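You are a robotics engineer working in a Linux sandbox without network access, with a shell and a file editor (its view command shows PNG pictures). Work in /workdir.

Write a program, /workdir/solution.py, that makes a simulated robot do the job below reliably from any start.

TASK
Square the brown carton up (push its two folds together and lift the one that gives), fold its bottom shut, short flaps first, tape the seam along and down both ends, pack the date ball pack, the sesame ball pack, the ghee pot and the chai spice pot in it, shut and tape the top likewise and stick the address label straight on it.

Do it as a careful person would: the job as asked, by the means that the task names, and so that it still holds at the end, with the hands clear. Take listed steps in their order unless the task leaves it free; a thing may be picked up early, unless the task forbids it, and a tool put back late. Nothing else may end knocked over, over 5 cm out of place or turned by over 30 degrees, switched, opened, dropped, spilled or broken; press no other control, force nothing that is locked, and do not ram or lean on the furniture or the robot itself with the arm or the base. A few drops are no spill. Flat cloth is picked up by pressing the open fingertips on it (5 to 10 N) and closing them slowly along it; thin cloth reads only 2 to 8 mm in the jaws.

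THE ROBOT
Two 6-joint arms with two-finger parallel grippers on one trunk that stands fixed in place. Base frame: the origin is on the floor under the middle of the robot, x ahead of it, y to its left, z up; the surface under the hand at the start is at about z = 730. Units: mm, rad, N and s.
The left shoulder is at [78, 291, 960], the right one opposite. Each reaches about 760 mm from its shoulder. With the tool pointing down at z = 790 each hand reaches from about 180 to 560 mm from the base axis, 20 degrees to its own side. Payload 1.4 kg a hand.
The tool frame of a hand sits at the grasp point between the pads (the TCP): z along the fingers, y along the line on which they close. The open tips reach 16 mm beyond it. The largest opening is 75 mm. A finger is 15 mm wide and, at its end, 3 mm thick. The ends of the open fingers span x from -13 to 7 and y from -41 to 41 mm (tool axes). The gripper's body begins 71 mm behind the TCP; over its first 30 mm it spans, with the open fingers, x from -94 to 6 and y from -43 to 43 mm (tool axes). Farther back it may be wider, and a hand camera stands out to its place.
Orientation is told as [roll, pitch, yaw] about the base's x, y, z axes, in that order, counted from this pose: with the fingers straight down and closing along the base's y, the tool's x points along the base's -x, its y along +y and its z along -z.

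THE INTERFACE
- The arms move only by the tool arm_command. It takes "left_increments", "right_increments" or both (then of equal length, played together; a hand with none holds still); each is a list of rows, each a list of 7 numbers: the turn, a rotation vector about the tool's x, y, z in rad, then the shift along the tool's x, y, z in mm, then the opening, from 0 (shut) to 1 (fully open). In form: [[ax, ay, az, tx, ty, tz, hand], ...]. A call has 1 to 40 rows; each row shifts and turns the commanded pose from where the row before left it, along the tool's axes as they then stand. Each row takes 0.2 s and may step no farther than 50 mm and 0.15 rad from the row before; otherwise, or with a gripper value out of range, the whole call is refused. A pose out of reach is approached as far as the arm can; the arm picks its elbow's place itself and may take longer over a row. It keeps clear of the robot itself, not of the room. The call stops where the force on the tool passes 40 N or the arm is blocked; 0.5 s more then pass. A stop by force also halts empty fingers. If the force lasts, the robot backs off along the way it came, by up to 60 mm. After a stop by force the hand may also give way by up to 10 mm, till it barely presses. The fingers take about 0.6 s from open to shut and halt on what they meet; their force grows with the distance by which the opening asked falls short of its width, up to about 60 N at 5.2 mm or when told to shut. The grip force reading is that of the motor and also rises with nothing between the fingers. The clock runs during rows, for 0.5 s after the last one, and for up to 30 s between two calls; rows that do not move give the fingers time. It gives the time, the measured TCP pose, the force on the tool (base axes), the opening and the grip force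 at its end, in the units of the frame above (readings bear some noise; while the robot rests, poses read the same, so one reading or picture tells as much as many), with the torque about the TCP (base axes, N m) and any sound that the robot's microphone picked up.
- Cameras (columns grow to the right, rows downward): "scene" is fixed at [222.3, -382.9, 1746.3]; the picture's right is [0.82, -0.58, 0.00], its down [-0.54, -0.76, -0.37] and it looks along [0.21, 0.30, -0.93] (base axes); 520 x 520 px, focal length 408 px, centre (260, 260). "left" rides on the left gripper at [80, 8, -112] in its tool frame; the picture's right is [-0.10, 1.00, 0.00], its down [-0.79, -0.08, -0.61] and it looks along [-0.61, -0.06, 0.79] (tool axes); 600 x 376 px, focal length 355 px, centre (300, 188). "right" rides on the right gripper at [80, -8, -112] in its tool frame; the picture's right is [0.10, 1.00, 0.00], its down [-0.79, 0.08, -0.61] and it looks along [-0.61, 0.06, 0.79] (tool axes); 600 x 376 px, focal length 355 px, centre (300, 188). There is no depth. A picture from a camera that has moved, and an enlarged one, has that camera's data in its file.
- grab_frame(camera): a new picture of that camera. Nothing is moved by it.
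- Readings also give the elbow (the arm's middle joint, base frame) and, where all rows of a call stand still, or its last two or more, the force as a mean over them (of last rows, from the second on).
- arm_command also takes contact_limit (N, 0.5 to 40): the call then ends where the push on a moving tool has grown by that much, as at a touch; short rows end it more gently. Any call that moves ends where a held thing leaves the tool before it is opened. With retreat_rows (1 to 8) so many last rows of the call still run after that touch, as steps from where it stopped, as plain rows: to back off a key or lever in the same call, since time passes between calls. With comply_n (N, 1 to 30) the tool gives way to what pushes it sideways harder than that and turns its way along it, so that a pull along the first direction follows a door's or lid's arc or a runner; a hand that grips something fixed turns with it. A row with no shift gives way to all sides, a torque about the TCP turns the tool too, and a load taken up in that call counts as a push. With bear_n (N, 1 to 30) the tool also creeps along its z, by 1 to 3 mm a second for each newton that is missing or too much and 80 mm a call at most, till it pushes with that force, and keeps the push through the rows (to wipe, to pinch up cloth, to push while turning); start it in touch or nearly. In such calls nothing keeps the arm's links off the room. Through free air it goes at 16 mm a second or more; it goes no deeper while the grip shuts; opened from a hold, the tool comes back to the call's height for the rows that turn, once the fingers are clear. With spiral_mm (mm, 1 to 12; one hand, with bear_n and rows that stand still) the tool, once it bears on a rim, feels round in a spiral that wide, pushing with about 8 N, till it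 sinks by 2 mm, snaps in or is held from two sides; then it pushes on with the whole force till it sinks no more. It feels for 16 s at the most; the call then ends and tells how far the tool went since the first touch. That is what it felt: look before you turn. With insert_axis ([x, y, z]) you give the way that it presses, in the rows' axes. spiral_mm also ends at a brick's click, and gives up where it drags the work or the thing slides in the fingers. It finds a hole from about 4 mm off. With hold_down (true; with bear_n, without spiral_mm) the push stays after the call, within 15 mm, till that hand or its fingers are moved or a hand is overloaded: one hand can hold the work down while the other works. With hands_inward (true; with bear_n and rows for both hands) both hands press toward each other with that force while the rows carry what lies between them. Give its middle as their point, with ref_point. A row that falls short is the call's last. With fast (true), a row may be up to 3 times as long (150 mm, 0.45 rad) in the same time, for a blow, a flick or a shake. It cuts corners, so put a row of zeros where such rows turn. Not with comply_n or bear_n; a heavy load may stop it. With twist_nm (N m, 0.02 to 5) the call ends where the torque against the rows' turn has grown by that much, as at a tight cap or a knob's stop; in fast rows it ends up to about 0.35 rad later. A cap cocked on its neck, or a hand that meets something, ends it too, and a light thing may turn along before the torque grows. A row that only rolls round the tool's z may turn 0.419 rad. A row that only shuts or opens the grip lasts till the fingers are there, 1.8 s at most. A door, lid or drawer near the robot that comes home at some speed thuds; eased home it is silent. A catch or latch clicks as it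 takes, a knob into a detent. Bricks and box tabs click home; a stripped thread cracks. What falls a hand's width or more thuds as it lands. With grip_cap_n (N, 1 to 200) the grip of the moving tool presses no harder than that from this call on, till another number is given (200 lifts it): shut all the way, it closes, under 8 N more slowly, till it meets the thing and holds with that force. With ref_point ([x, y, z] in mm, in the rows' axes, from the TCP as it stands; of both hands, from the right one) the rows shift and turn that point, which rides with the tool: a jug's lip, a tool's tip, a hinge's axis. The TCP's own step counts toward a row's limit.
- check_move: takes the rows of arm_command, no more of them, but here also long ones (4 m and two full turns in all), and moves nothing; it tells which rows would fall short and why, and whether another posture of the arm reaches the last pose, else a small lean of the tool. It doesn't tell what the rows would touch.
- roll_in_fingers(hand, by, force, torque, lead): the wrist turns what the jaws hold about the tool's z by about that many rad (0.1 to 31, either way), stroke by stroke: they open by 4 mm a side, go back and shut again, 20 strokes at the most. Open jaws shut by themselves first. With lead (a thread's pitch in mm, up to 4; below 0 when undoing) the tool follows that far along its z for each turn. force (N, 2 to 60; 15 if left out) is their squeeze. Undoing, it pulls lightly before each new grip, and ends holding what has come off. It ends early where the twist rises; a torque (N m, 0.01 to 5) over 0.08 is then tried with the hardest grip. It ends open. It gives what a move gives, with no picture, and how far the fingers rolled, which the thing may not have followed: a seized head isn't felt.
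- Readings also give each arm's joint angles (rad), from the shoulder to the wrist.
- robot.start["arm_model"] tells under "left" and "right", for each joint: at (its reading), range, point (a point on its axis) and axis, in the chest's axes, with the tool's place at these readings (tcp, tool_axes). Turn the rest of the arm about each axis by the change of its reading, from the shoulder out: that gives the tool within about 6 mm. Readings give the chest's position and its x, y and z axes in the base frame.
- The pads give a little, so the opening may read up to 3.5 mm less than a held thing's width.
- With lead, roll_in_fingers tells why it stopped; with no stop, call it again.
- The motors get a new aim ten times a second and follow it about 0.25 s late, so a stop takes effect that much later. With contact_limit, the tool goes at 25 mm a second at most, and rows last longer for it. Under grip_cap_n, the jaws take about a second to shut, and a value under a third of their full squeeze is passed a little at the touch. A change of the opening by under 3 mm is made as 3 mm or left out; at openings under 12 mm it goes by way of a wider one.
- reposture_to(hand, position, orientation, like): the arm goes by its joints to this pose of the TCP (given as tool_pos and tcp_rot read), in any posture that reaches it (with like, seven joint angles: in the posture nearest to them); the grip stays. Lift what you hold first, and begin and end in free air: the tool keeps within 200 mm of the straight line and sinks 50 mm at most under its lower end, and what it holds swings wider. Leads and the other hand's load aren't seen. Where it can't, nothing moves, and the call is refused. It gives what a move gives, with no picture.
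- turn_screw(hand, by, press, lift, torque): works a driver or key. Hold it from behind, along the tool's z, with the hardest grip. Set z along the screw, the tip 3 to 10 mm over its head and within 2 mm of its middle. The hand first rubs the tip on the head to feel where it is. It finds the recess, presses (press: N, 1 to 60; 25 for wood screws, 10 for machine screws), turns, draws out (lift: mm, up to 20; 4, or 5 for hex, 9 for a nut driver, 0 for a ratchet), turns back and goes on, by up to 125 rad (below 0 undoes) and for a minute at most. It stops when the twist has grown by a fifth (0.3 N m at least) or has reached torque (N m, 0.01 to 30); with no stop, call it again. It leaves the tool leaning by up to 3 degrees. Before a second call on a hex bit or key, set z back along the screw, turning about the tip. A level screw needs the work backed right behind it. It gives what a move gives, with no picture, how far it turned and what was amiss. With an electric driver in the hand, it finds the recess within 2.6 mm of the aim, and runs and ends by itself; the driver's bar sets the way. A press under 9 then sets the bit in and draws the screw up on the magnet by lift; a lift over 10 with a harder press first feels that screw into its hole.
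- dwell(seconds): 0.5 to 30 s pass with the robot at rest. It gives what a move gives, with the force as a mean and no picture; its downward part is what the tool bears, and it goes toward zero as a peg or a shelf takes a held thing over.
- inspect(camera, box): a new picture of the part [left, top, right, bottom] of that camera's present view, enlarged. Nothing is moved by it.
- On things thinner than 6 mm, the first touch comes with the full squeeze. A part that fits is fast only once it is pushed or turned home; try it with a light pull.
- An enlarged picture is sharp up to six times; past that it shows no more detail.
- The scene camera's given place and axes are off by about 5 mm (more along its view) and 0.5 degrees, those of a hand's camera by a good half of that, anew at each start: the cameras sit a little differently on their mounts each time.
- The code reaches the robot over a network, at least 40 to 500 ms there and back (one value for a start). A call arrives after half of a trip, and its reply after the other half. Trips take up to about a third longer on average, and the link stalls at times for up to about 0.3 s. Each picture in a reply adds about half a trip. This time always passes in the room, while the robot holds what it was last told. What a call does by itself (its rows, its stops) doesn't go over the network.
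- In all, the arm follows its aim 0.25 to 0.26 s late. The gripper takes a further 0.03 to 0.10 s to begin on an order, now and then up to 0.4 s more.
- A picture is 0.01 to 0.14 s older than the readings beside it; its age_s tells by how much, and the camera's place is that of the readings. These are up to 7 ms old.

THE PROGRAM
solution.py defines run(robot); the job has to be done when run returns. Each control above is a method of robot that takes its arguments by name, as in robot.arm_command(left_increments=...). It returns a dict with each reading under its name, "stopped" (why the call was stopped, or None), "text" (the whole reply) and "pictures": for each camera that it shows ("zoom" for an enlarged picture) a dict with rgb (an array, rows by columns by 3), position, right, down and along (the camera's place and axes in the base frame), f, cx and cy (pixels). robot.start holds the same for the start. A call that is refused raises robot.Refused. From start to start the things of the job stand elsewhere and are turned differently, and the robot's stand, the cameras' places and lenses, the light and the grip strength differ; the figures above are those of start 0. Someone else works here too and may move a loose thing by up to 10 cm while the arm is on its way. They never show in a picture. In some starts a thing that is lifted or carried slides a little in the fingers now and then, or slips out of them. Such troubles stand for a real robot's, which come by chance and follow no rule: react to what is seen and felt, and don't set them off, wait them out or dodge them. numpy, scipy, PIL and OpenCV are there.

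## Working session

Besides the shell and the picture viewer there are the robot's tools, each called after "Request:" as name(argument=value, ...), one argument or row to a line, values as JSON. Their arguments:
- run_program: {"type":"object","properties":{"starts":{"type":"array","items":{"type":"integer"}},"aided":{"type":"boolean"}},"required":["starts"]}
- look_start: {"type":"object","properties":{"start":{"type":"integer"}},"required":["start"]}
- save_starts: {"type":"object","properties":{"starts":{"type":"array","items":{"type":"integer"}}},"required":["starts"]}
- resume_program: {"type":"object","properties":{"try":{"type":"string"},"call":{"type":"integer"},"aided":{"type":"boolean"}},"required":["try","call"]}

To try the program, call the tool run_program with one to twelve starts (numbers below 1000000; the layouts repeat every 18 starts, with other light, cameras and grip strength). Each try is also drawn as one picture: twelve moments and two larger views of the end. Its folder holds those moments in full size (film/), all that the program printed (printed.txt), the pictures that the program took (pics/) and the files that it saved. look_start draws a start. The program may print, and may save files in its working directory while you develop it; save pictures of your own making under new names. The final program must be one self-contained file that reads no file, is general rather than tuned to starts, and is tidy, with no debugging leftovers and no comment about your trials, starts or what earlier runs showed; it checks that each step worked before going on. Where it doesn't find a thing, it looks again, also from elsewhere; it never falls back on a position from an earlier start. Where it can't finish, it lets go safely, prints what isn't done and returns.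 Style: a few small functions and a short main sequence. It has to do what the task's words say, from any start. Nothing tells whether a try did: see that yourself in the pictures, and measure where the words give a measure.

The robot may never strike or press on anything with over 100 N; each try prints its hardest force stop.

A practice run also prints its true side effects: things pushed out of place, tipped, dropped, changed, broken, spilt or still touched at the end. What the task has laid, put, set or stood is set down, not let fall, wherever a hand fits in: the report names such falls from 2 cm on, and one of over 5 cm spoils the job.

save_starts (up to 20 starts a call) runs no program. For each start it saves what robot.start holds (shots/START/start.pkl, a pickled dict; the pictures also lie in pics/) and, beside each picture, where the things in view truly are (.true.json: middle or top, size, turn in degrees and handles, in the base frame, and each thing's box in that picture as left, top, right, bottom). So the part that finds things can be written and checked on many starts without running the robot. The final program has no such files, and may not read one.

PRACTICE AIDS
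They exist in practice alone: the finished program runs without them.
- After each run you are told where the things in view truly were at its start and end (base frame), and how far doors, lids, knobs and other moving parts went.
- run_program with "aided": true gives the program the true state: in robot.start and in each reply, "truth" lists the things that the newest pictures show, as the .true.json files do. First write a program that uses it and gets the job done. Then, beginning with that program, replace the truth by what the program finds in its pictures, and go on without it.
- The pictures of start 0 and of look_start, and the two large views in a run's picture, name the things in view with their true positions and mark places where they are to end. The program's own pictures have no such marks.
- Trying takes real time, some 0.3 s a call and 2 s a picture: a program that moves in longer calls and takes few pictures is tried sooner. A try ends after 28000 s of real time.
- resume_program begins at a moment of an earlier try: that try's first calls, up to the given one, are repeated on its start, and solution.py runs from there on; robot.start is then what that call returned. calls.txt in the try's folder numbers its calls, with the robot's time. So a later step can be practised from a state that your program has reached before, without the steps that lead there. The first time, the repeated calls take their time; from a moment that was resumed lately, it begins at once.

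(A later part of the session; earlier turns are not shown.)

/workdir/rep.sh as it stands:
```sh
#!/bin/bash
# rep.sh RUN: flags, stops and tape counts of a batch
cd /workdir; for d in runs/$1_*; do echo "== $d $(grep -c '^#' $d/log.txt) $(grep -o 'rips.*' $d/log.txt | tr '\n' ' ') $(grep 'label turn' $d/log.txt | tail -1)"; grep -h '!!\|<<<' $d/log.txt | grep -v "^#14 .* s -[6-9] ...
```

```bash
cd /workdir; ./rep.sh 103 5; for s in 250 251 257; do echo "=== $s"; grep -A3 "FAILED #\(9\|10\|18\)" runs/103_start$s/log.txt | grep -v "^--" | cut -c1-150;  grep "  tape  " runs/103_start$s/log.txt | cut -c1-250; done; sed -n '1689p;1692p;1698p' solution.py
```

```text
== runs/103_start245 22 rips 18 snaps 1 rips 17 snaps 1    label turn 0.8
#11 turn the carton over @572 m 0.03r[ 590 -203  815] s -2r[ 568 -185  893] g 13 <<<
#12 pack the date ball pack @646 m 0.17 s -8l[ 467 -192  824] g 35 <<<
== runs/103_start250 22 rips 23 snaps 2 rips 19 snaps 2    label turn 0.4
  !! 886 left : row 38 (row 38: the arm would meet the robot's body; short by 7.0 mm and 0.0 rad)
#17 fold the top shut @883 m 0.12 s -7l[241 -34 776] g 16 <<<
== runs/103_start251 22 rips 17 snaps 1 rips 28 snaps 2    label turn -0.0
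#8 stand the carton bottom up @251 m 0.05r[ 537 -316  888] s -7r[ 523 -285  917] g 28 <<<
  !! 919 stopped in row 3 (left hand): the arm was blocked; 
== runs/103_start253 22 rips 17 snaps 1 rips 17 snaps 1    label turn -1.2
#13 pack the sesame ball pack @647 m 0.13 s -7l[351 161 772] g 35 <<<
#15 pack the ghee pot @721 m 0.17 s -9l[245 -70 784] g 18 <<<
== runs/103_start254 22 rips 17 snaps 1 rips 17 snaps 1    label turn 0.4
#6 crease the left short flap @179 m 0.17 s -6l[304 -98 787] g 28 <<<
#12 pack the date ball pack @549 m 0.09 s -10l[ 477 -187  852] g 27 <<<
== runs/103_start255 22 rips 17 snaps 1 rips 17 snaps 1    label turn 1.3
#2 square the carton up @208 m 0.03r[ 235 -205  945] s -17r[ 271 -458  739] g 27 <<<
#6 crease the left short flap @309 m 0.17 s -14l[ 297 -226  787] g 27 <<<
#12 pack the date ball pack @693 m 0.17 s -8l[ 347 -198  786] g 9l[256 -18 784] <<<
#17 fold the top shut @913 m 0.11 s -6l[242 -18 783] g 20 <<<
== runs/103_start257 11 rips 43 snaps 3  
  !! 452 stopped in row 1 (left hand): the arm was blocked (hand on something outside); 
  !! 454 stopped in row 15 (left hand): the arm was blocked (hand on something outside); 
  !! 456 stopped in row 13 (left hand): the arm was blocked (hand on something outside); 
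  !! 634 stopped in row 3 (left hand): the arm was blocked (hand on something outside); 
  !! 740 right : row 1 (row 1: the arm can't take that pose from this posture; short by 0.0 mm and 0.052 rad
== runs/103_start258 22 rips 17 snaps 1 rips 16 snaps 1    label turn -0.8
  !! 680 stopped in row 1 (left hand): the arm was blocked (hand on something outside); 
  !! 701 stopped in row 2 (left hand): the arm was blocked (hand on something outside); 
== runs/103_start260 22 rips 18 snaps 1 rips 17 snaps 1    label turn 0.8
#9 fold the bottom shut @282 m 0.02r[ 507 -202  977] s -9r[ 521 -164  854] g 12 <<<
#11 turn the carton over @735 m 0.09 s -18r[ 594 -124  894] g 6r[ 568 -187  821] <<<
=== 250
  FAILED #9 @440 a hand is held up ['fold_shut:1528', 'fold_far_flap:1512', 'follow:800']
    440  l [ 435.9 -175.   919.4] e [-30.   -5.5 -13.9] [ 1.3  5.4 -3.2] F [ 5.3  1.5 -2.7] o 0.0
    440  r [ 411.3 -208.3  908.5] e [ 7.1  3.7 -1.5] [ 0.7 -1.1  0.6] F [-2.3 -1.6 -6.4] o 44.6
  T 441 f440 c[ 478 -236  856] d[ 0 -1  0] r[ 0  0 -1] w87.7 up[90 96 90 89] dn[0 ? -2 8]
  FAILED #10 @523 a hand is held up ['tape_seam:1692', 'follow:800']
    523  l [ 444.1 -183.4  916.9] e [-1.3  0.5  1.9] [-0.1  0.2 -0.2] F [  1.8  -1.7 -12.9] o 36.5
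    523  r [ 537.9 -333.6  888.8] e [ 10.1 -42.7 -33.2] [-5.  -0.3 -5.1] F [-3.3  5.3 -0.4] o 21.8
  T 524 f523 c[ 476 -233  856] d[3 5 0] r[ 0  0 -2] w89.5 up[90 96 90 90] dn[0 ? 0 ?]
  FAILED #18 @1090 a hand is held up ['tape_seam:1692', 'follow:800']
    1090  l [ 435.1 -197.   843.5] e [-1.4 -0.2  2.5] [-0.2 -0.   0.1] F [  1.9  -2.5 -13.2] o 36.6
    1090  r [ 542.3 -335.5  825.5] e [ 16.9 -37.  -22.5] [-5.  -2.3 -3.7] F [-6.8  2.8  2.1] o 21.9
  T 1091 f1090 c[ 468 -242  782] d[6 6 0] r[0 0 0] w89.5 up[90 93 90 90] dn[90 ? 90 90]
  tape  R-124,-46 R-125,-32 R-124,-11 R-118,-26
  tape  S-197,-15 R-129,-47 R-129,-31 R-130,-8 R-101,10 R-87,9 R-43,9 R-18,9 RR14,8 R36,8 R38,9 RR73,8 R100,8 R117,-13 R116,-30 R116,-52 R116,-46 R116,-49 S220,-7
  tape  R-123,-47 R-121,-32 R-122,-10
  tape  S-194,27 R-128,-46 R-127,-34 R-127,-8 R-101,9 R-83,9 R-40,9 R-25,9 RR13,8 R36,8 R74,8 R73,9 R96,9 R125,-13 R125,-31 R126,-49 S220,-5
=== 251
  FAILED #18 @1023 a hand is held up ['tape_seam:1698', 'follow:800']
    1023  l [425.  -93.6 836.5] e [ 0.6  1.  -1.5] [0.3 0.1 0.3] F [ -0.2  -0.6 -14.4] o 0.0
    1023  r [ 357.4 -110.8  836. ] e [ 3.7 -0.4 29.5] [ 0.8 -1.3 -1. ] F [ 0.8 -1.   1.4] o 21.8
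  T 1024 f1023 c[ 432 -205  782] d[3 6 0] r[0 0 1] w87.4 up[90 96 90 90] dn[90 ? 90 90]
  tape  R-125,-47 R-125,-31 R-126,-11 R-118,10 R-82,11 R-42,11 R-19,11 RR15,11 R34,10 RR73,11 RR98,11 R124,-12 R124,-28 R123,-47 S221,-4
  tape  R-125,-47 R-125,-30 R-125,-10 R-102,12 R-83,13 R-43,13 R-20,13 RR18,12 R41,13 RR75,13 RR103,12
  tape  S-115,258 R-132,-46 R-133,-34 R-133,-9 R-101,12 R-85,12 R-40,13 R-24,12 RR18,12 R41,13 RR78,11 R112,8 R120,-35 S224,8
=== 257
  FAILED #10 @457 a hand is held up ['tape_seam:1689', 'follow:800']
    457  l [428.6 -73.  939.8] e [-0.3  0.3 -0.3] [0.1 0.1 0. ] F [ 0.2 -0.  -0. ] o 35.7
    457  r [ 569.7 -469.5  867.2] e [10.1  0.4 23.2] [ 1.3 -3.7 -0.1] F [ 1.   0.4 -3.1] o 21.8
  T 458 f457 c[ 453 -107  856] d[6 6 0] r[0 0 0] w87.5 up[89 96 72 70] dn[0 ? ? -0]
  FAILED #10 @583 a hand is held up ['tape_seam:1698', 'follow:800']
    583  l [435.    9.6 915.6] e [2.5 1.5 3.6] [-0.3 -1.1  0.4] F [  2.5  -5.4 -12.4] o 0.0
    583  r [389.4 -52.  920.3] e [ 26.3 -38.7  41.2] [-3.4 -6.8 -3.6] F [  6.8  -1.6 -13.4] o 21.8
  T 584 f583 c[ 459 -101  856] d[-4 -1  0] r[ 0  0 -4] w87.5 up[90 96 90 90] dn[0 ? ? 0]
  FAILED #10 @727 a hand is held up ['tape_seam:1698', 'follow:800']
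    727  l [438.5  22.9 918.7] e [ 0.9 -0.5  6.7] [-0.8 -0.2  0.1] F [  1.5  -3.9 -11.1] o 0.0
    727  r [391.3 -36.5 920. ] e [ 24.1 -41.9  40.9] [-3.8 -6.4 -3.5] F [  6.7  -2.1 -13.7] o 21.8
  T 728 f727 c[454 -96 856] d[-7  9  0] r[0 0 2] w87.4 up[90 96 90 90] dn[-0 ? ? 0]
  FAILED #10 @872 a hand is held up ['tape_seam:1698', 'follow:800']
    872  l [442.2  11.4 918.1] e [1.8 0.7 6.1] [-0.9 -0.7  0.2] F [  1.5  -4.2 -11.4] o 0.0
    872  r [382.   -9.6 918.2] e [11.5 -1.3 34.3] [ 1.6 -4.6 -0.6] F [  9.8  -3.5 -13.8] o 21.8
  T 873 f872 c[ 458 -108  856] d[-6  9  0] r[0 0 2] w87.5 up[90 96 90 90] dn[-0 ? ? 0]
  tape  R-127,-45 R-124,-31 R-123,-8 R-96,9 R-84,11 R-45,11 R-20,11 R-19,11 RR16,12 R36,12 RR73,12 R101,13 S79,37
  tape  R-139,-32 R-137,-16 R-91,11 SR-56,11 R-100,11 R-82,12 R-76,11 R-44,11 R-18,11 RR13,12 R42,13 RR67,12 R114,-12 R80,10
    bot.follow({left: approach(bot, carton, lambda: hold_flaps(bot, swept(TAPE_IN[-2:])))[left][1:]})
    bot.follow({right: ways(TAPE_IN)}, 3, 5)
    bot.follow({right: ways(TAPE_OUT[8:-2], higher)}, 3, 5)
```

```bash
cd /workdir && wc -l src/*.py && cat src/h_gun.py
```

```text
   372 src/a_core.py
   167 src/b_see.py
   150 src/c_things.py
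   182 src/d_bot.py
   229 src/e_look.py
   256 src/f_square.py
   174 src/g_fold.py
   176 src/h_gun.py
    97 src/i_pack.py
    82 src/j_label.py
    52 src/k_main.py
   283 src/z_dev.py
  2220 total


# ---------------------------------------------------------------- picking and placing

def grasp(bot, arm, thing, at, turn, width, force=200):
    """Shut the fingers on a thing and lift it. Taken at a slant, it lines up with them as it comes free."""
    bot.jaws(arm, 0, force)
    if not -5 < arm.opening - width < 12:
        bot.jaws(arm, width + 25)
        raise Failed(f'the {thing.name} is not in the fingers')
    del bot.things[thing.name]
    arm.hold(thing, at, turn)
    arm.taken, arm.force, arm.trim = arm.goal, -9.81 * thing.mass * EZ, np.zeros(6)
    bot.go(arm, 10, p=arm.taken[0] + 30 * EZ, force=0)
    bot.go(arm, 20, p=arm.taken[0] + 85 * EZ)
    if abs(arm.opening - width) > 5:
        raise Failed(f'the {thing.name} is askew in the fingers')


def set_down(bot, arm, p, R):
    """Set what the hand holds on the table, with the TCP at this pose."""
    arm.use(np.zeros(3))
    bot.travel(arm, p + 70 * EZ, R)
    bot.follow({arm: [dict(p=p + 12 * EZ)]}, 1.5, 12)
    bot.go(arm, 4, p=p - 2 * EZ)
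    bot.note_release(arm)
    bot.go(arm, 4)
    bot.jaws(arm, min(arm.opening + 30, 75))
    bot.go(arm, 15, p=p + 80 * EZ)


BUTT, ROLL, ROLLER = np.array([[-143, -16.5, 0], [35.5, 8.5, 0], [141.5, -50.5, 0]])
FOREHAND = np.array([-52, -16.5, -2]), Ry(-45) @ DOWN
BACKHAND = np.array([-44, -16.5, -2]), Ry(-14) @ Rz(180) @ DOWN


def pick_gun(bot, at, turn):
    right, gun = bot.right, bot.things['tape gun']
    right.use(np.zeros(3))
    ways = approach(bot, gun, lambda: {right: [dict(p=gun.centre + gun.axes @ at + h * EZ, R=gun.axes @ turn, grip=55 / 75)
                                               for h in (75, 25, 0)]})[right]
    bot.follow({right: ways[1:]}, 1.5, 12)
    grasp(bot, right, gun, at, turn, 21.5)


def move_gun(bot, pose):
    (at, turn), gun = FOREHAND, bot.things['tape gun']
    pick_gun(bot, at, turn)
    set_down(bot, bot.right, pose[:3] + Rz(pose[3]) @ at, Rz(pose[3]) @ turn)
    miss = locate(bot, gun, arms=[bot.right]).pose - pose
    if norm(miss[:3]) > 25 or np.cos(np.radians(miss[3])) < .98:
        raise Failed('the tape gun does not lie as it was put')


def clear_gun(bot):
    """Make room for the right hand beside the flat carton."""
    gun = bot.things['tape gun']
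    lack = 72 - gaps(np.append(gun.centre + gun.axes @ ROLL, 55), bot.carton.boxes())
    if lack > 14:
        move_gun(bot, gun.pose - lack * np.append(bot.carton.axes[:, 1], 0))


def turn_gun(bot):
    """The wrist cannot take the gun backhand as it lies; lay it anew where it can."""
    right, gun = bot.right, bot.things['tape gun']
    right.use(np.zeros(3))
    dx, dy, yaw = grid(range(-80, 21, 20), range(-20, 131, 20), range(20, 90, 5))
    axes = Rz(yaw)
    centres = gun.centre + gun.axes @ ROLL + np.column_stack([dx, dy, 0 * dx]) - axes @ ROLL
    cost = np.hypot(dx, dy) / 150 + yaw / 100
    for at, turn in (FOREHAND, BACKHAND):
        right.hold(gun, at, turn)
        for h in (0, 90):
            p, R = centres + axes @ at + h * EZ, axes @ turn
            cost += risk(right.margin(p, R), right.slack(R, p, bot.boxes(gun.name, 'table')) - 25 - 50 * (h == 0))
    right.empty()
    move_gun(bot, np.append(centres[cost.argmin()], yaw[cost.argmin()]))


# ---------------------------------------------------------------- taping

LEG = 48
TAPE_IN = ((-160, -LEG, 184), (-134, -LEG, 184), (-126, -LEG, 184, (2, 0)), *((-126, z, 184, (5, 0)) for z in (-LEG, -28, -8)),
           (-126, 6, 182, (.5, 0)), (-122, 18, 178), (-102, 17, 172), (-102, 12, 172, (0, -2)),
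           *((x, 12, 170, (0, -8)) for x in (-102, -75, -45, -20)))
TAPE_OUT = (*((x, 12, 165 - x / 4, (0, -7)) for x in (10, 40, 70, 102)), (104, 12, 140, (0, -1)), (118, 16, 136), (132, 10, 130),
            (132, -11, 126), (126, -11, 124, (-2, 0)), *((126, z, 124, (-4.5, 0)) for z in (-11, -30, -LEG)),
            (126, -LEG, 124, (-1, 0)), (140, -LEG, 124))
TAPE_AGAIN = tuple((126, z, 124, (-6, 0)) for z in (-LEG, -LEG - 6, -35, -LEG))
TAPE_OFF = (165, 5 - LEG, 128), (195, 20 - LEG, 132), (220, 45 - LEG, 136)


def gun_way(centre, axes, x, z, pitch, push=(0, 0)):
    """The roller's axle over the seam: x from the carton's middle, z from its top; the push along both."""
    force = axes @ [push[0], 0, push[1]]
    return dict(p=centre + axes @ [x, 0, HALF_HEIGHT + z], R=axes @ frame(arc(pitch, EZ, -EX), EY) @ BACKHAND[1],
                force=force, bear=force / max(norm(push), 1e-9))


def choose_spots(bot):
    """The station, where the gun gets round the carton, and the bay, where the left hand gets into it; if possible the same."""
    right = bot.right
    right.hold(bot.things['tape gun'], *BACKHAND)
    right.use((ROLLER - BACKHAND[0]) @ BACKHAND[1])

    def askew(centres, yaw):
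        return yaw - heading((shoulder(1) - centres).T) - 3

    def cost(centres, yaw):
        stretch = norm(centres - WALLS[0] * Rz(yaw)[:, :, 0] - [*shoulder(-1)[:2], TABLE], axis=1)
        total = 2 * np.minimum(askew(centres, yaw), 0) ** 2 + abs(yaw - 130) + 2 * np.maximum(stretch - 490, 0)
        for stop, z in itertools.product((TAPE_IN[0], TAPE_IN[3], TAPE_IN[10], TAPE_OUT[3], TAPE_OUT[11]), (52, 126)):
            way = gun_way(centres + z * EZ, Rz(yaw), *stop)
            total += 15 * risk(right.margin(way['p'], way['R'], way['force']),
                               right.slack(way['R'], way['p'], bot.boxes('carton', 'tape gun', 'table')))
        return total
    bot.station = bot.bay = best_spot(bot, 158, range(120, 143, 2), cost)
    right.empty()
    if norm(bot.station[:2] - shoulder(1)[:2]) > 600:
        bot.bay = best_spot(bot, 158, range(110, 143, 2), lambda centres, yaw: askew(centres, yaw) ** 2, nearest=330)


def hold_flaps(bot, others):
    """Press both long flaps shut with the left hand's open fingers."""
    carton, left = bot.carton, bot.left
    left.use(TIP)
    ways = [dict(p=carton.at(60, 0, HALF_HEIGHT + h), force=-f * EZ, bear=EZ * (f > 0), grip=g / 75, boxes=bot.boxes('carton'), others=others)
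            for h, f, g in ((70, 0, 75), (40, 1, 75), (25, 6, 66), (12, 10, 50), (5, 13, 36))]
    orient(left, ways, straddle(carton, -1, range(20, 70, 5)), 50)
    return {left: [bearable(left, way) for way in ways]}


def press_top(bot, others):
    """Hold the carton down with the left hand's shut fingers, beside the seam."""
    carton, left = bot.carton, bot.left
    x, y, k = grid((30, 90), (-63,), range(len(TURNS)))
    way = dict(p=carton.centre + np.column_stack([x, y, HALF_HEIGHT + 2 + 0 * x]) @ carton.axes.T, turns=TURNS[k.astype(int)],
               force=-13 * EZ, bear=EZ, grip=0, boxes=bot.boxes(), others=others)
    way['cost'] = risk(left.margin(way['p'] + 25 * EZ, way['turns']), 10) + 3 * (1 + way['turns'][:, 2, 2])
    orient(left, [way])
    bot.travel(left, way['p'] + 25 * EZ, way['R'], 0)
    bot.follow({left: [dict(p=way['p'] + 8 * EZ)]})
    bot.follow({left: [dict(way, force=-6 * EZ), bearable(left, way)]}, 10)


def tape_seam(bot):
    """Up the right end, along the seam and down the left end; then draw the gun off, which cuts the tape."""
    bring(bot, bot.station)
    carton, (left, right) = bot.carton, bot.arms
    pick_gun(bot, *BACKHAND)
    right.use((ROLLER - right.grasp[0]) @ right.grasp[1])

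    def ways(stops, higher=0):
        return [gun_way(carton.centre + higher * EZ, carton.axes, *stop) for stop in stops]

    def swept(stops):
        return np.vstack([balls for way in ways(stops) for balls in (
            right.room(way['p'], way['R'], way['force']), [*(way['p'] + way['R'] @ BACKHAND[1].T @ (BUTT - ROLLER)), 45])])
    bot.follow({left: approach(bot, carton, lambda: hold_flaps(bot, swept(TAPE_IN[-2:])))[left][1:]})
    carton.angles.update({(1, kind, side): 90 for kind in (SHORT, LONG) for side in (1, -1)})
    bot.start({right: ways(TAPE_IN)})
    bot.follow({right: ways(TAPE_IN)}, 3, 5)
    higher = np.clip(right.pose()[0][2] - right.goal[0][2], -8, 8)
    back_off(bot, left, by=80)
    press_top(bot, swept(TAPE_OUT[1::2]))
    bot.follow({right: ways(TAPE_OUT[:8], higher)}, 3, 5)
    rips = bot.heard.count('rip')
    bot.follow({right: ways(TAPE_OUT[8:-2], higher)}, 3, 5)
    bot.follow({right: ways(TAPE_AGAIN * (bot.heard.count('rip') < rips + 3) + TAPE_OUT[-2:], higher)}, 3, 5)
    back_off(bot, left)
    bot.park(left)
    bot.follow({right: ways(TAPE_OFF, higher)}, 5)
    set_down(bot, right, *right.taken)
    bot.park(right)
    if bot.heard.count('rip') < 15 or 'snap' not in bot.heard:
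        raise Failed('the tape was not heard to run all the way')
```

```bash
cd /workdir && cat src/d_bot.py
```

```text
# ---------------------------------------------------------------- motion

class Bot:
    """Both arms, the cameras, and what is known of the room."""

    def __init__(self, robot):
        self.robot, self.scene, self.scene_error = robot, robot.start['pictures']['scene'], np.zeros(6)
        self.arms = self.left, self.right = Arm('left', robot.start), Arm('right', robot.start)
        self.room = {'table': box((500, 0, TABLE - 100), (900, 2000, 200)), 'stand': box((0, 0, 790), (320, 920, 200)),
                     'guard': box((0, 0, 760), (352, 920, 200)),
                     'wall': box((500, max(440, self.left.goal[0][1] + 60) + 100, 1000), (1500, 200, 1000))}
        self.gains = {camera: white_balance(picture) for camera, picture in robot.start['pictures'].items()}
        self.things, self.heard, self.tries = {}, [], 0

    @property
    def carton(self):
        return self.things['carton']

    def boxes(self, *but):
        return [b for name, b in self.room.items() if name not in but] \
            + [b for name, thing in self.things.items() if name not in but for b in thing.boxes()]

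    def other(self, arm):
        other = self.right if arm is self.left else self.left
        return other.room(*other.goal, other.force)

    def move(self, plans, step=25, **options):
        """Play waypoints (p, R, force, grip; what is left out stays) on one or both arms. False if stopped."""
        rows = {arm: [] for arm in plans}
        if not plans:
            return True
        for ways in zip(*plans.values()):
            ends = [(way.get('p', arm.goal[0]), way.get('R', arm.goal[1]), way.get('force', arm.force) * np.ones(3))
                    for arm, way in zip(plans, ways)]
            count = max(row_count(arm, end, step) for arm, end in zip(plans, ends))
            for arm, way, end in zip(plans, ways, ends):
                arm.grip = way.get('grip', arm.grip)
                rows[arm] += make_rows(arm, end, count)
            for arm in plans:
                rows[arm] += [[0] * 6 + [arm.grip]] * (max(map(len, rows.values())) - len(rows[arm]))
        for i in range(0, len(rows[arm]), 40):
            try:
                reply = self.robot.arm_command(**{arm.hand + '_increments': rows[arm][i:i + 40] for arm in plans}, **options)
            except self.robot.Refused as refusal:
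                for arm in plans:
                    arm.restart()
                raise Failed(refusal)
            if not self.heed(reply, plans):
                return False
        return True

    def heed(self, reply, moved):
        """Take in a reply. A stop resets the commands of both arms, so one that only held still takes its load up again."""
        self.heard += re.findall(r'\b(rip|snap)\b', reply['text'])
        short = reply['stopped'] or 'out of reach' in reply['text']
        if "robot's body" in reply['text']:
            self.room['guard'][1][0] = min(self.room['guard'][1][0] + 3, 195)
        for arm in self.arms:
            arm.read(reply)
            if short and arm in moved:
                arm.restart()
            elif reply['stopped']:
                arm.command = arm.reading
        for arm in self.arms:
            if arm.load and (arm.opening < 10 or arm in moved and 'left the tool' in reply['text']):
                raise Failed(f'the {self.note_release(arm).name} has slipped from the fingers')
            if arm.load and reply['stopped'] and arm not in moved:
                self.go(arm)
        return not short

    def note_release(self, arm):
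        """What the hand held now lies under it."""
        thing, (at, turn), (tcp, R) = arm.load, arm.grasp, arm.tool()
        axes = R @ turn.T
        thing.pose = np.r_[(tcp - axes @ at)[:2], thing.pose[2], heading(axes[:, 0])]
        self.things[thing.name] = thing
        arm.empty()
        return thing

    def go(self, arm, step=25, **way):
        return self.move({arm: [way]}, step)

    def jaws(self, arm, opening, force=200):
        """Open or shut, and wait till the fingers stand still."""
        for _ in range(6):
            before = arm.opening
            self.move({arm: [dict(grip=opening / 75), {}]}, grip_cap_n=force)
            if abs(arm.opening - before) < .6:
                break

    def settle(self, *arms, times=2):
        """Work off what the soft joints lag behind their goal."""
        for _ in range(times):
            for arm in arms:
                arm.correct()
            self.move({arm: [{}] for arm in arms})

    def follow(self, plans, within=3.5, step=8):
        """Go through waypoints one at a time, making up for the load. A hand that bears on something does so less after a stop."""
        for ways in zip(*plans.values()):
            for _ in range(4):
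                moved = self.move({arm: [way] for arm, way in zip(plans, ways)}, step)
                lag = max([arm.correct(way.get('bear', np.zeros(3))) for arm, way in zip(plans, ways)]) if moved else np.inf
                if lag < within:
                    break
                if not moved:
                    ways = [dict(way, force=.82 * way['force']) if 'bear' in way else way for way in ways]
            if lag > 28:
                raise Failed('a hand is held up')

    def relax(self, *arms):
        for arm in arms:
            arm.trim = np.zeros(6)
        self.move({arm: [dict(force=0)] for arm in arms}, 12)

    def travel(self, arm, p, R, grip=None):
        """Go through free air, around everything known."""
        arm.trim, arm.force = np.zeros(6), np.zeros(3)
        arm.grip = arm.grip if grip is None else grip
        for berth in (25, 60, 100):
            if self.move({arm: route(arm, p, R, self.boxes(), self.other(arm) + [0, 0, 0, berth])}, 40):
                return
        raise Failed(f'the {arm.hand} arm is held up')

    def start(self, plans):
        """Bring each arm to the first of its waypoints."""
        for arm, (way, *_) in plans.items():
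            self.travel(arm, way['p'], way['R'], way.get('grip'))
        self.settle(*plans)

    def park(self, *arms):
        """Swing outward, clear of the table and of the scene camera's view."""
        for arm in arms or self.arms:
            arm.use(TIP)
            turn = Rz(6 if arm.side > 0 else -112)
            p = shoulder(arm.side) + turn @ [245, 0, 10]
            if norm(p - arm.goal[0]) > 10:
                self.travel(arm, p, turn @ DOWN)

    def scene_camera(self, picture):
        return picture['position'] + self.scene_error[:3], rot(self.scene_error[3:]) @ camera_axes(picture)

    def balls(self):
        return np.vstack([arm.balls(*arm.pose(), arm.opening / 75) for arm in self.arms])

    def hand_view(self, arm):
        picture = self.robot.grab_frame(camera=arm.hand)['pictures'][arm.hand]
        return View(picture, *arm.camera(*arm.tool()), self.gains[arm.hand], self.balls())

    def scene_view(self, points, around=0, covered=()):
        """The part of the scene camera's view that holds these points and so many mm around them."""
        whole = View(self.scene, *self.scene_camera(self.scene))
        pixels, size = whole.project(points), len(whole.free)
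        side = np.clip(np.ptp(pixels, axis=0).max() + 2 * around * whole.scale(points.mean(0)), size / 6, size)
        corner = np.clip((pixels.min(0) + pixels.max(0) - side) / 2, 0, size - side)
        picture = self.robot.inspect(camera='scene', box=np.int32([*corner, *(corner + side)]).tolist())['pictures']['zoom']
        return View(picture, *self.scene_camera(picture), self.gains['scene'], self.balls(), covered)


def row_count(arm, end, step):
    p, R = arm.aim(*end)
    return int(max(norm(p - arm.command[0]) / step, norm(end[0] - arm.goal[0]) / step,
                   norm(rotvec(arm.command[1].T @ R)) / .12)) + 1


def make_rows(arm, end, count):
    """Increments that take the arm evenly from its goal and force to new ones."""
    (p0, R0), f0, (p1, R1, f1) = arm.goal, arm.force, end
    aim = arm.aim(p0, R0, f0)
    shift, turn, rows = arm.command[0] - aim[0], rotvec(arm.command[1] @ aim[1].T), []
    for k in np.arange(1, count + 1) / count:
        p, R = arm.aim(p0 + k * (p1 - p0), R0 @ rot(k * rotvec(R0.T @ R1)), f0 + k * (f1 - f0))
        p, R = p + (1 - k) * shift, rot((1 - k) * turn) @ R
        last, axes = arm.command
        parts = int(max(norm(p - last) / 48, norm(rotvec(axes.T @ R)) / .145)) + 1
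        part = rotvec(axes.T @ R) / parts
        rows += [[*part, *(axes @ rot(i * part)).T @ (p - last) / parts, arm.grip] for i in range(parts)]
        arm.command = p, R
    arm.goal, arm.force = (p1, R1), f1
    return np.array(rows).tolist()
```

```bash
cd /workdir && cat src/k_main.py && cat src/z_dev.py && cat mk.sh f.sh r.sh rep.sh
```

```text
# ---------------------------------------------------------------- the job

def attempt(bot, what, step):
    """Do a step, over again if its checks fail. False if it cannot be done."""
    for bot.tries in range(6):
        try:
            if bot.tries:
                withdraw(bot)
            step(bot)
            return True
        except Failed as trouble:
            print(f'Trouble while trying to {what}: {trouble}')
    with contextlib.suppress(Failed):
        withdraw(bot)
    return False


STEPS = (
    ('find the things', survey),
    ('make room beside the carton', clear_gun),
    ('square the carton up', square),
    ('lay the tape gun ready', turn_gun),
    ('find room for the carton', choose_spots),
    ('lay the carton ready', lay_ready),
    ('crease the left short flap', lambda bot: crease_short_flap(bot, 1)),
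    ('crease the right short flap', lambda bot: crease_short_flap(bot, -1)),
    ('stand the carton bottom up', stand),
    ('fold the bottom shut', fold_shut),
    ('tape the bottom', tape_seam),
    ('turn the carton over', turn_over),
    ('pack the date ball pack', lambda bot: pack(bot, 'date ball pack')),
    ('pack the sesame ball pack', lambda bot: pack(bot, 'sesame ball pack')),
    ('draw the packs clear of the flaps', pull_packs),
    ('pack the ghee pot', lambda bot: pack(bot, 'ghee pot')),
    ('pack the chai spice pot', lambda bot: pack(bot, 'chai spice pot')),
    ('fold the top shut', fold_shut),
    ('tape the top', tape_seam),
    ('put the tape gun back', lambda bot: move_gun(bot, bot.gun_home)),
    ('stick the label on', stick_label),
    ('get the label straight', check_label),
)


def run(robot):
    bot = Bot(robot)
    for done, (what, step) in enumerate(STEPS):
        if not attempt(bot, what, step):
            print('Not done:', '; '.join(what for what, _ in STEPS[done:]))
            return
    print('The carton is packed, taped and labelled.')


# ================================================================ development harness
import sys, types, pickle, time, traceback, glob, json
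from PIL import Image
np.set_printoptions(precision=1, suppress=True, linewidth=200)
DRY, VERBOSE, MOST_TRIES = False, 1, 4
LOG = {'m': 9, 's': 999}
import builtins


def print(*a, loud=False):
    if DRY or loud: builtins.print(*a)
    if not DRY:
        with open('log.txt', 'a') as f: builtins.print(*a, file=f)


class Proxy:
    def __init__(s, robot):
        s.robot, s.start, s.n, s.Refused, s.truth, s.last = robot, robot.start, 0, robot.Refused, robot.start.get('truth'), robot.start
        s.known = {t['name']: t for t in s.truth or []}

    def __getattr__(s, name):
        def call(**k):
            r = getattr(s.robot, name)(**k); s.n += 1
            if r.get('pictures'):
                s.truth = r.get('truth'); s.known.update({t['name']: t for t in s.truth or []})
            if name == 'arm_command':
                s.last = r
                for l in r['text'].split('\n'):
                    if l and not l.startswith(('clock', 'left_', 'right_', 'chest', 'left joints', 'right joints', 'stops so far')) and not re.fullmatch('heard: [ripsna, ]*', l.strip()):
                        print('  !!', s.n, l[:150])
            return r
        return call


def register():
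    m = types.ModuleType('sol'); m.__dict__.update(globals()); sys.modules['sol'] = m
    mine = Bot.__module__
    for v in list(globals().values()):
        if isinstance(v, type) and v.__module__ == mine: v.__module__ = 'sol'


def keep(bot, k):
    d = {k: v for k, v in bot.__dict__.items() if k not in ('robot', 'views')}
    pickle.dump((d, bot.robot.n, int(str(k).split('_')[0])), open(f'ck{k}.pkl', 'wb'))


def restore(robot, f):
    bot = Bot.__new__(Bot); d, n, k = pickle.load(open('/workdir/runs/' + f, 'rb'))
    bot.__dict__.update(d); bot.robot = Proxy(robot); bot.robot.n = n
    return bot, k


def told(R):
    z = R[:, 2]; return f'tilt {np.degrees(np.arccos(-z[2])):.0f} az {heading(z):.0f} yaw {np.degrees(Rotation.from_matrix(R @ DOWN).as_euler("xyz")[2]):.0f}'


def show(bot, *arms, tag=''):
    for a in arms:
        p, R = a.pose(); print('   ', bot.robot.n, tag, a.hand[0], p, 'e', p - a.goal[0], np.degrees(rotvec(R @ a.goal[1].T)), 'F', a.felt(), 'o', a.opening)


def report(arm, ways):
    for w in ways:
        print('   ', arm.hand[0], w['p'], told(w['R']), f"m {arm.margin(w['p'], w['R'], w.get('force', np.zeros(3))):.2f} s {arm.slack(**w):.0f}")


def marked(bot, v):
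    im = np.ascontiguousarray(v.picture['rgb']).copy()
    for a in bot.arms:
        tcp, R = a.tool()
        for s in (1, -1):
            P = tcp + np.array([(x, s * (a.opening / 2 + y), z) for x, y, z in ((5, 7, -8), (3, 3, 16), (-9, 3, 16), (-32, 7, -8))]) @ R.T
            if ((P - v.position) @ v.axes[:, 2]).min() > 20: cv2.polylines(im, [np.int32(v.project(P) * 16)], False, (0, 255, 255), 1, cv2.LINE_AA, 4)
    return im


def peek(bot, name=None, P=None, size=520):
    if DRY: return
    P = np.array(P if P is not None else bot.carton.centre + 30 * EZ if 'carton' in bot.things else (450, -150, 800), float)
    v = View(bot.scene, *bot.scene_camera(bot.scene)); (x, y), k = v.project(P), size / 2 * v.scale(P)
    p = bot.robot.inspect(camera='scene', box=[int(max(0, x - k)), int(max(0, y - k)), int(min(520, x + k)), int(min(520, y + k))])['pictures']['zoom']
    if name: Image.fromarray(marked(bot, View(p, *bot.scene_camera(p)))).save(name + '.png')
    state(bot, name or '')


def handpic(bot, arm, name):
    if not DRY: Image.fromarray(marked(bot, bot.hand_view(arm))).save(name + '.png')


def true_carton(bot):
    c = bot.carton; T = {t['name'][13:]: t for t in bot.robot.truth or [] if t['name'].startswith('brown carton')}
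    A, B, F = [], [], []
    for w, (kind, side) in dict(front=(1, -1), back=(1, 1), left=(0, -1), right=(0, 1)).items():
        for e, end in dict(bottom=-1, top=1).items():
            t = T.get(f'{w} {e} flap')
            if t: A.append(np.eye(3)[kind] * side * WALLS[kind] + end * HINGES[kind] * EZ); B.append(t['pivot']); F.append((A[-1], t['now']))
        t = T.get(f'{w} wall' if w != 'front' else '')
        if t: A.append(np.eye(3)[kind] * side * WALLS[kind]); B.append(t['centre'])
    if len(A) < 4 or np.linalg.svd(np.array(A) - np.mean(A, 0))[1][1] < 20: return
    A, B = np.array(A), np.array(B); best = None
    for m in (1, -1):
        R, res = Rotation.align_vectors(B - B.mean(0), (A - A.mean(0)) * [m, 1, 1])
        res += .01 * norm(B.mean(0) - R.apply(A.mean(0) * [m, 1, 1]) - c.centre)
        if best is None or res < best[0] - 1e-6: best = res, R.as_matrix(), m
    res, R, m = best; centre = B.mean(0) - R @ (A.mean(0) * [m, 1, 1])
    S = np.diag(np.sign(np.diag(R.T @ c.axes))); S[1, 1] = S[0, 0] * S[2, 2]; angles = {}
    for a, now in F:
        v = S @ (a * [m, 1, 1]); kind = int(v[1] != 0); angles[int(np.sign(v[2])), kind, int(np.sign(v[kind]))] = now
    return centre, R @ S, angles, T.get('left wall', T.get('right wall', {})).get('now')


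def state(bot, tag=''):
    if DRY or not bot.robot.truth or 'carton' not in bot.things: return
    if not isinstance(bot.carton, Carton):
        print('  T', bot.robot.n, tag, [(t['name'][13:17], t.get('now', (t.get('centre'), t.get('yaw')))) for t in bot.robot.truth if t['name'] in ('brown carton', 'brown carton left wall')]); return
    x = true_carton(bot)
    if not x: return
    centre, R, A, wall = x; c = bot.carton
    f = lambda e: ' '.join(f'{A[e, k, s]:.0f}' if (e, k, s) in A else '?' for k in (0, 1) for s in (1, -1))
    o = f'  T {bot.robot.n} {tag} c{np.round(centre).astype(int)} d{np.round((centre - c.centre) @ Rz(c.pose[3])).astype(int)} r{np.round(np.degrees(rotvec(R @ c.axes.T))).astype(int)} w{wall} up[{f(1)}] dn[{f(-1)}]'
    for t in bot.robot.truth:
        if t['name'].endswith(('pack', 'pot', 'address label')) and 'centre' in t:
            p = (np.array(t['centre']) - centre) @ R
            if abs(p[0]) < 130 and abs(p[1]) < 90 and abs(p[2]) < 100:
                o += f"\n       {t['name'][:5]} {np.round(p).astype(int)} y{round((t['yaw'] - heading(R[:, 0]) + 45) % 90 - 45)} t{t['tilt']}"
    print(o)


def wrap(name, owner=None):
    def deco(f):
        old = getattr(owner, name) if owner else globals()[name]
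        new = functools.wraps(old)(lambda *a, **k: f(old, *a, **k))
        setattr(owner, name, new) if owner else globals().__setitem__(name, new)
    return deco


@wrap('glance')
def _(old, bot, shapes, arms, reach, turn):
    if DRY:
        bot.things[shapes[0].name] = DRYPICK(shapes); bot.views = []; return True
    before = shapes[0].pose; LOG['fits'] = []; r = old(bot, shapes, arms, reach, turn)
    fits = LOG['fits'][:len(shapes)]; k = int(np.argmax([f[1] * (1.06 if i == 0 else 1) for i, f in enumerate(fits)])); pose, score, sure = fits[k]; thing = shapes[k]
    if r and thing.pose is not pose: pose, score, sure = LOG['fits'][-1]
    o = f'  see {bot.robot.n} {thing.name[:6]} sure {sure:.1f} {np.round(pose).astype(int)} moved {np.round(pose - before).astype(int)}'
    if len(shapes) > 1: o += f" best {k} {getattr(thing, 'angle', '')} of {[round(float(f[1])) for f in LOG['fits']]}"
    t = [t for t in bot.robot.known.values() if t['name'] in (thing.name, 'address ' + thing.name, 'order ' + thing.name) and 'centre' in t]
    if t and thing.name != 'leaflet': o += f" true-seen {np.round(t[0]['centre'] - pose[:3]).astype(int)} {(t[0]['yaw'] - pose[3] + 45) % 90 - 45:.0f}"
    if VERBOSE > 0 or not r: print(o + ('' if r else ' NOT FOUND'))
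    if thing.name == 'carton' and VERBOSE > 0: state(bot)
    tiles = []
    pickle.dump(([(cv2.imencode('.jpg', v.picture['rgb'], [1, 97])[1], {k: v.picture[k] for k in ('f', 'cx', 'cy')}, v.position, v.axes, v.gain, cv2.imencode('.png', v.free)[1]) for v in bot.views], thing, pose, bot.robot.truth), open(f'see{bot.robot.n}.pkl', 'wb'))
    for v in bot.views:
        im = np.ascontiguousarray(v.picture['rgb']).copy(); im[v.free == 0] //= 2
        for corners, _ in thing.faces:
            P = corners @ Rz(pose[3]).T + pose[:3]
            if ((P - v.position) @ v.axes[:, 2]).min() > 20: cv2.polylines(im, [np.int32(v.project(P) * 16)], True, (0, 255, 0), 1, cv2.LINE_AA, 4)
        tiles.append(cv2.resize(im, (int(im.shape[1] * 400 / im.shape[0]), 400), interpolation=cv2.INTER_AREA))
    Image.fromarray(np.hstack(tiles)).save(f"fit{bot.robot.n}.jpg", quality=88)
    return r


def DRYPICK(shapes):
    return shapes[0]


@wrap('fit')
def _(old, views, thing, reach, turn):
    if DRY: return thing.pose, -abs(thing.angle - 88), 2
    LOG.setdefault('fits', []).append(old(views, thing, reach, turn))
    return LOG['fits'][-1]


@wrap('adjust')
def _(old, bot, prints, matches):
    r = old(bot, prints, matches); print('  cal', [len(m) for m in matches.values()], f'rms {r:.2f}')
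    for a in bot.arms: print('     ', np.degrees(a.errors[:6]), a.errors[6:9], np.degrees(a.errors[9:11]))
    return r


@wrap('move', Bot)
def _(old, bot, plans, *a, **k):
    for arm, ways in plans.items():
        for w in ways:
            if 'R' in w and 'p' in w:
                m = float(arm.margin(w['p'], w['R'], w.get('force', arm.force) * np.ones(3)))
                if m < LOG['m']: LOG['m'], LOG['mw'] = m, arm.hand[0] + str(np.round(w['p']).astype(int))
                if 'boxes' in w:
                    s = float(arm.slack(**dict(w, force=w.get('force', arm.force) * np.ones(3))))
                    if s < LOG['s']: LOG['s'], LOG['sw'] = s, arm.hand[0] + str(np.round(w['p']).astype(int))
    r = old(bot, plans, *a, **k)
    if VERBOSE > 1: show(bot, *plans)
    return r


@wrap('route')
def _(old, arm, p, R, boxes, others):
    ways = old(arm, p, R, boxes, others); at, turn = (np.array([w[k] for w in ways]) for k in 'pR'); balls = arm.balls(at, turn)
    g = np.minimum(gaps(balls, boxes).min(-1), gaps(balls, (), others).min(-1) + 25)[:-1]
    if len(g) and g.min() < LOG.get('g', 999): LOG['g'], LOG['gw'] = g.min(), arm.hand[0] + str(np.round(at[g.argmin()]).astype(int))
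    return ways


class Halt(Exception):
    pass


def steps(robot, first=0, last=99, ck=None, pics=True, before=None):
    register()
    bot, first = restore(robot, ck) if ck else (Bot(Proxy(robot)), first)
    LOG['n'] = lambda: bot
    if before: before(bot)
    for k, (name, step) in list(enumerate(STEPS))[first:last + 1]:
        keep(bot, k); LOG.update(m=9, s=999, g=999, mw='', sw='', gw=''); t, n = time.process_time(), bot.robot.n

        def logged(bot):
            if bot.tries: keep(bot, f'{k}_{bot.tries}')
            try:
                step(bot)
            except Failed as e:
                print(f'  FAILED #{k} @{bot.robot.n}', e, [f'{f.name}:{f.lineno}' for f in traceback.extract_tb(e.__traceback__) if f.name not in ('<lambda>', '_')][1:], loud=True)
                show(bot, *bot.arms); peek(bot, f'f{bot.robot.n}')
                if bot.tries >= MOST_TRIES - 1: raise Halt
                raise
        try:
            ok = attempt(bot, name, logged)
        except Halt:
            ok = False
        except Exception:
            print(traceback.format_exc()[-700:], loud=True); ok = False
        flag = '<<<' if LOG['m'] < .03 or LOG['s'] < -6 or LOG['g'] < 3 else ''
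        if VERBOSE >= 0 or flag or not ok:
            print(f"#{k} {name} @{n} t{bot.robot.last.get('clock', 0):.0f} cpu {time.process_time() - t:.0f} m {LOG['m']:.2f}{LOG['mw'] * int(LOG['m'] < .06)} s {LOG['s']:.0f}{LOG['sw'] * int(LOG['s'] < 0)} g {LOG['g']:.0f}{LOG['gw'] * int(LOG['g'] < 10)} {flag}",
                  *([f'rips {bot.heard.count("rip")} snaps {bot.heard.count("snap")}'] if name.startswith('tape') else []))
        if pics and ok and k != 4: peek(bot, f's{k}')
        if not ok: break
    else:
        keep(bot, k + 1); print('END', k + 1, '@', bot.robot.n, loud=True)
    return bot


@wrap('read_flaps')
def _(old, bot, kind, *angles):
    if DRY:
        bot.park(); return {s: bot.carton.angles[1, kind, s] for s in (1, -1)}
    r = old(bot, kind, *angles); print('  flaps', kind, r); return r


@wrap('find_label')
def _(old, bot):
    r = old(bot); print('  label turn', round(r, 1)); return r


@wrap('heed', Bot)
def _(old, bot, reply, moved):
    r = old(bot, reply, moved); h = re.findall(r'\b(rip|snap)\b', reply['text'])
    if h and not DRY:
        c = bot.carton; p = (bot.right.pose()[0] - c.centre) @ c.axes - HALF_HEIGHT * EZ
        LOG['tape'] = LOG.get('tape', '') + f" {''.join(x[0] for x in h).upper()}{p[0]:.0f},{p[2]:.0f}"
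    return r


@wrap('heed', Bot)
def _(old, bot, reply, moved):
    rows = []
    for a in bot.arms:
        q = np.delete(reply[a.hand + '_joint angles'], 2); d = solve(a.side, *a.command) - q; p = a.command[0] - reply[a.hand + '_tool_pos']
        if (norm(d) > .15 or reply['stopped']) and not DRY:
            with open('blk.txt', 'a') as f: builtins.print(bot.robot.n, a.hand[0], int(a in moved), int('blocked' in (reply['stopped'] or '')), *np.round(d, 3), *np.round(p), file=f)
    return old(bot, reply, moved)


@wrap('set_down')
def _(old, *a):
    if LOG.get('tape'): print('  tape', LOG.pop('tape'))
    return old(*a)


@wrap('jaws', Bot)
def _(old, bot, arm, opening, force=200):
    old(bot, arm, opening, force)
    if opening == 0 and not DRY: print(f'  grip {bot.robot.n} {arm.opening:.1f} {told(arm.goal[1])} e', arm.pose()[0] - arm.goal[0])
#!/bin/bash
cd /workdir; cat src/[a-z]_*.py exp.py > solution.py
#!/bin/bash
# f.sh last [extra]: fresh run
cd /workdir; { echo; echo; [ -n "$2" ] && cat $2; echo "def run(robot):"; echo "    steps(robot, 0, $1, before=globals().get('before'))"; } > exp.py; ./mk.sh
#!/bin/bash
# r.sh run first last [verbose] [extra-file]: resume from a step
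cd /workdir; d=$(basename $(ls -d runs/$1* | head -1))
{ echo; echo; [ -n "$5" ] && cat $5; echo "def run(robot):"; echo "    global VERBOSE"; echo "    VERBOSE = ${4:-1}"; echo "    steps(robot, 0, $3, '$d/ck$2.pkl', before=globals().get('before'))"; } > exp.py; ./mk.sh
python3 - <<E
import pickletools,pickle,sys,types
class U(pickle.Unpickler):
    def find_class(s,m,n): return type(n,(),{}) if m=='sol' else super().find_class(m,n)
print('$d', U(open('runs/$d/ck$2.pkl','rb')).load()[1])
E
#!/bin/bash
# rep.sh RUN: flags, stops and tape counts of a batch
cd /workdir; for d in runs/$1_*; do echo "== $d $(grep -c '^#' $d/log.txt) $(grep -o 'rips.*' $d/log.txt | tr '\n' ' ') $(grep 'label turn' $d/log.txt | tail -1)"; grep -h '!!\|<<<' $d/log.txt | grep -v "^#14 .* s -[6-9]l\|^#0" | sed 's/hand out of reach, approached as far as the arm can//; s/ t[0-9]* cpu [0-9]*//; s/the commanded pose.*//' | cut -c1-130 | head -${2:-6}; done
```

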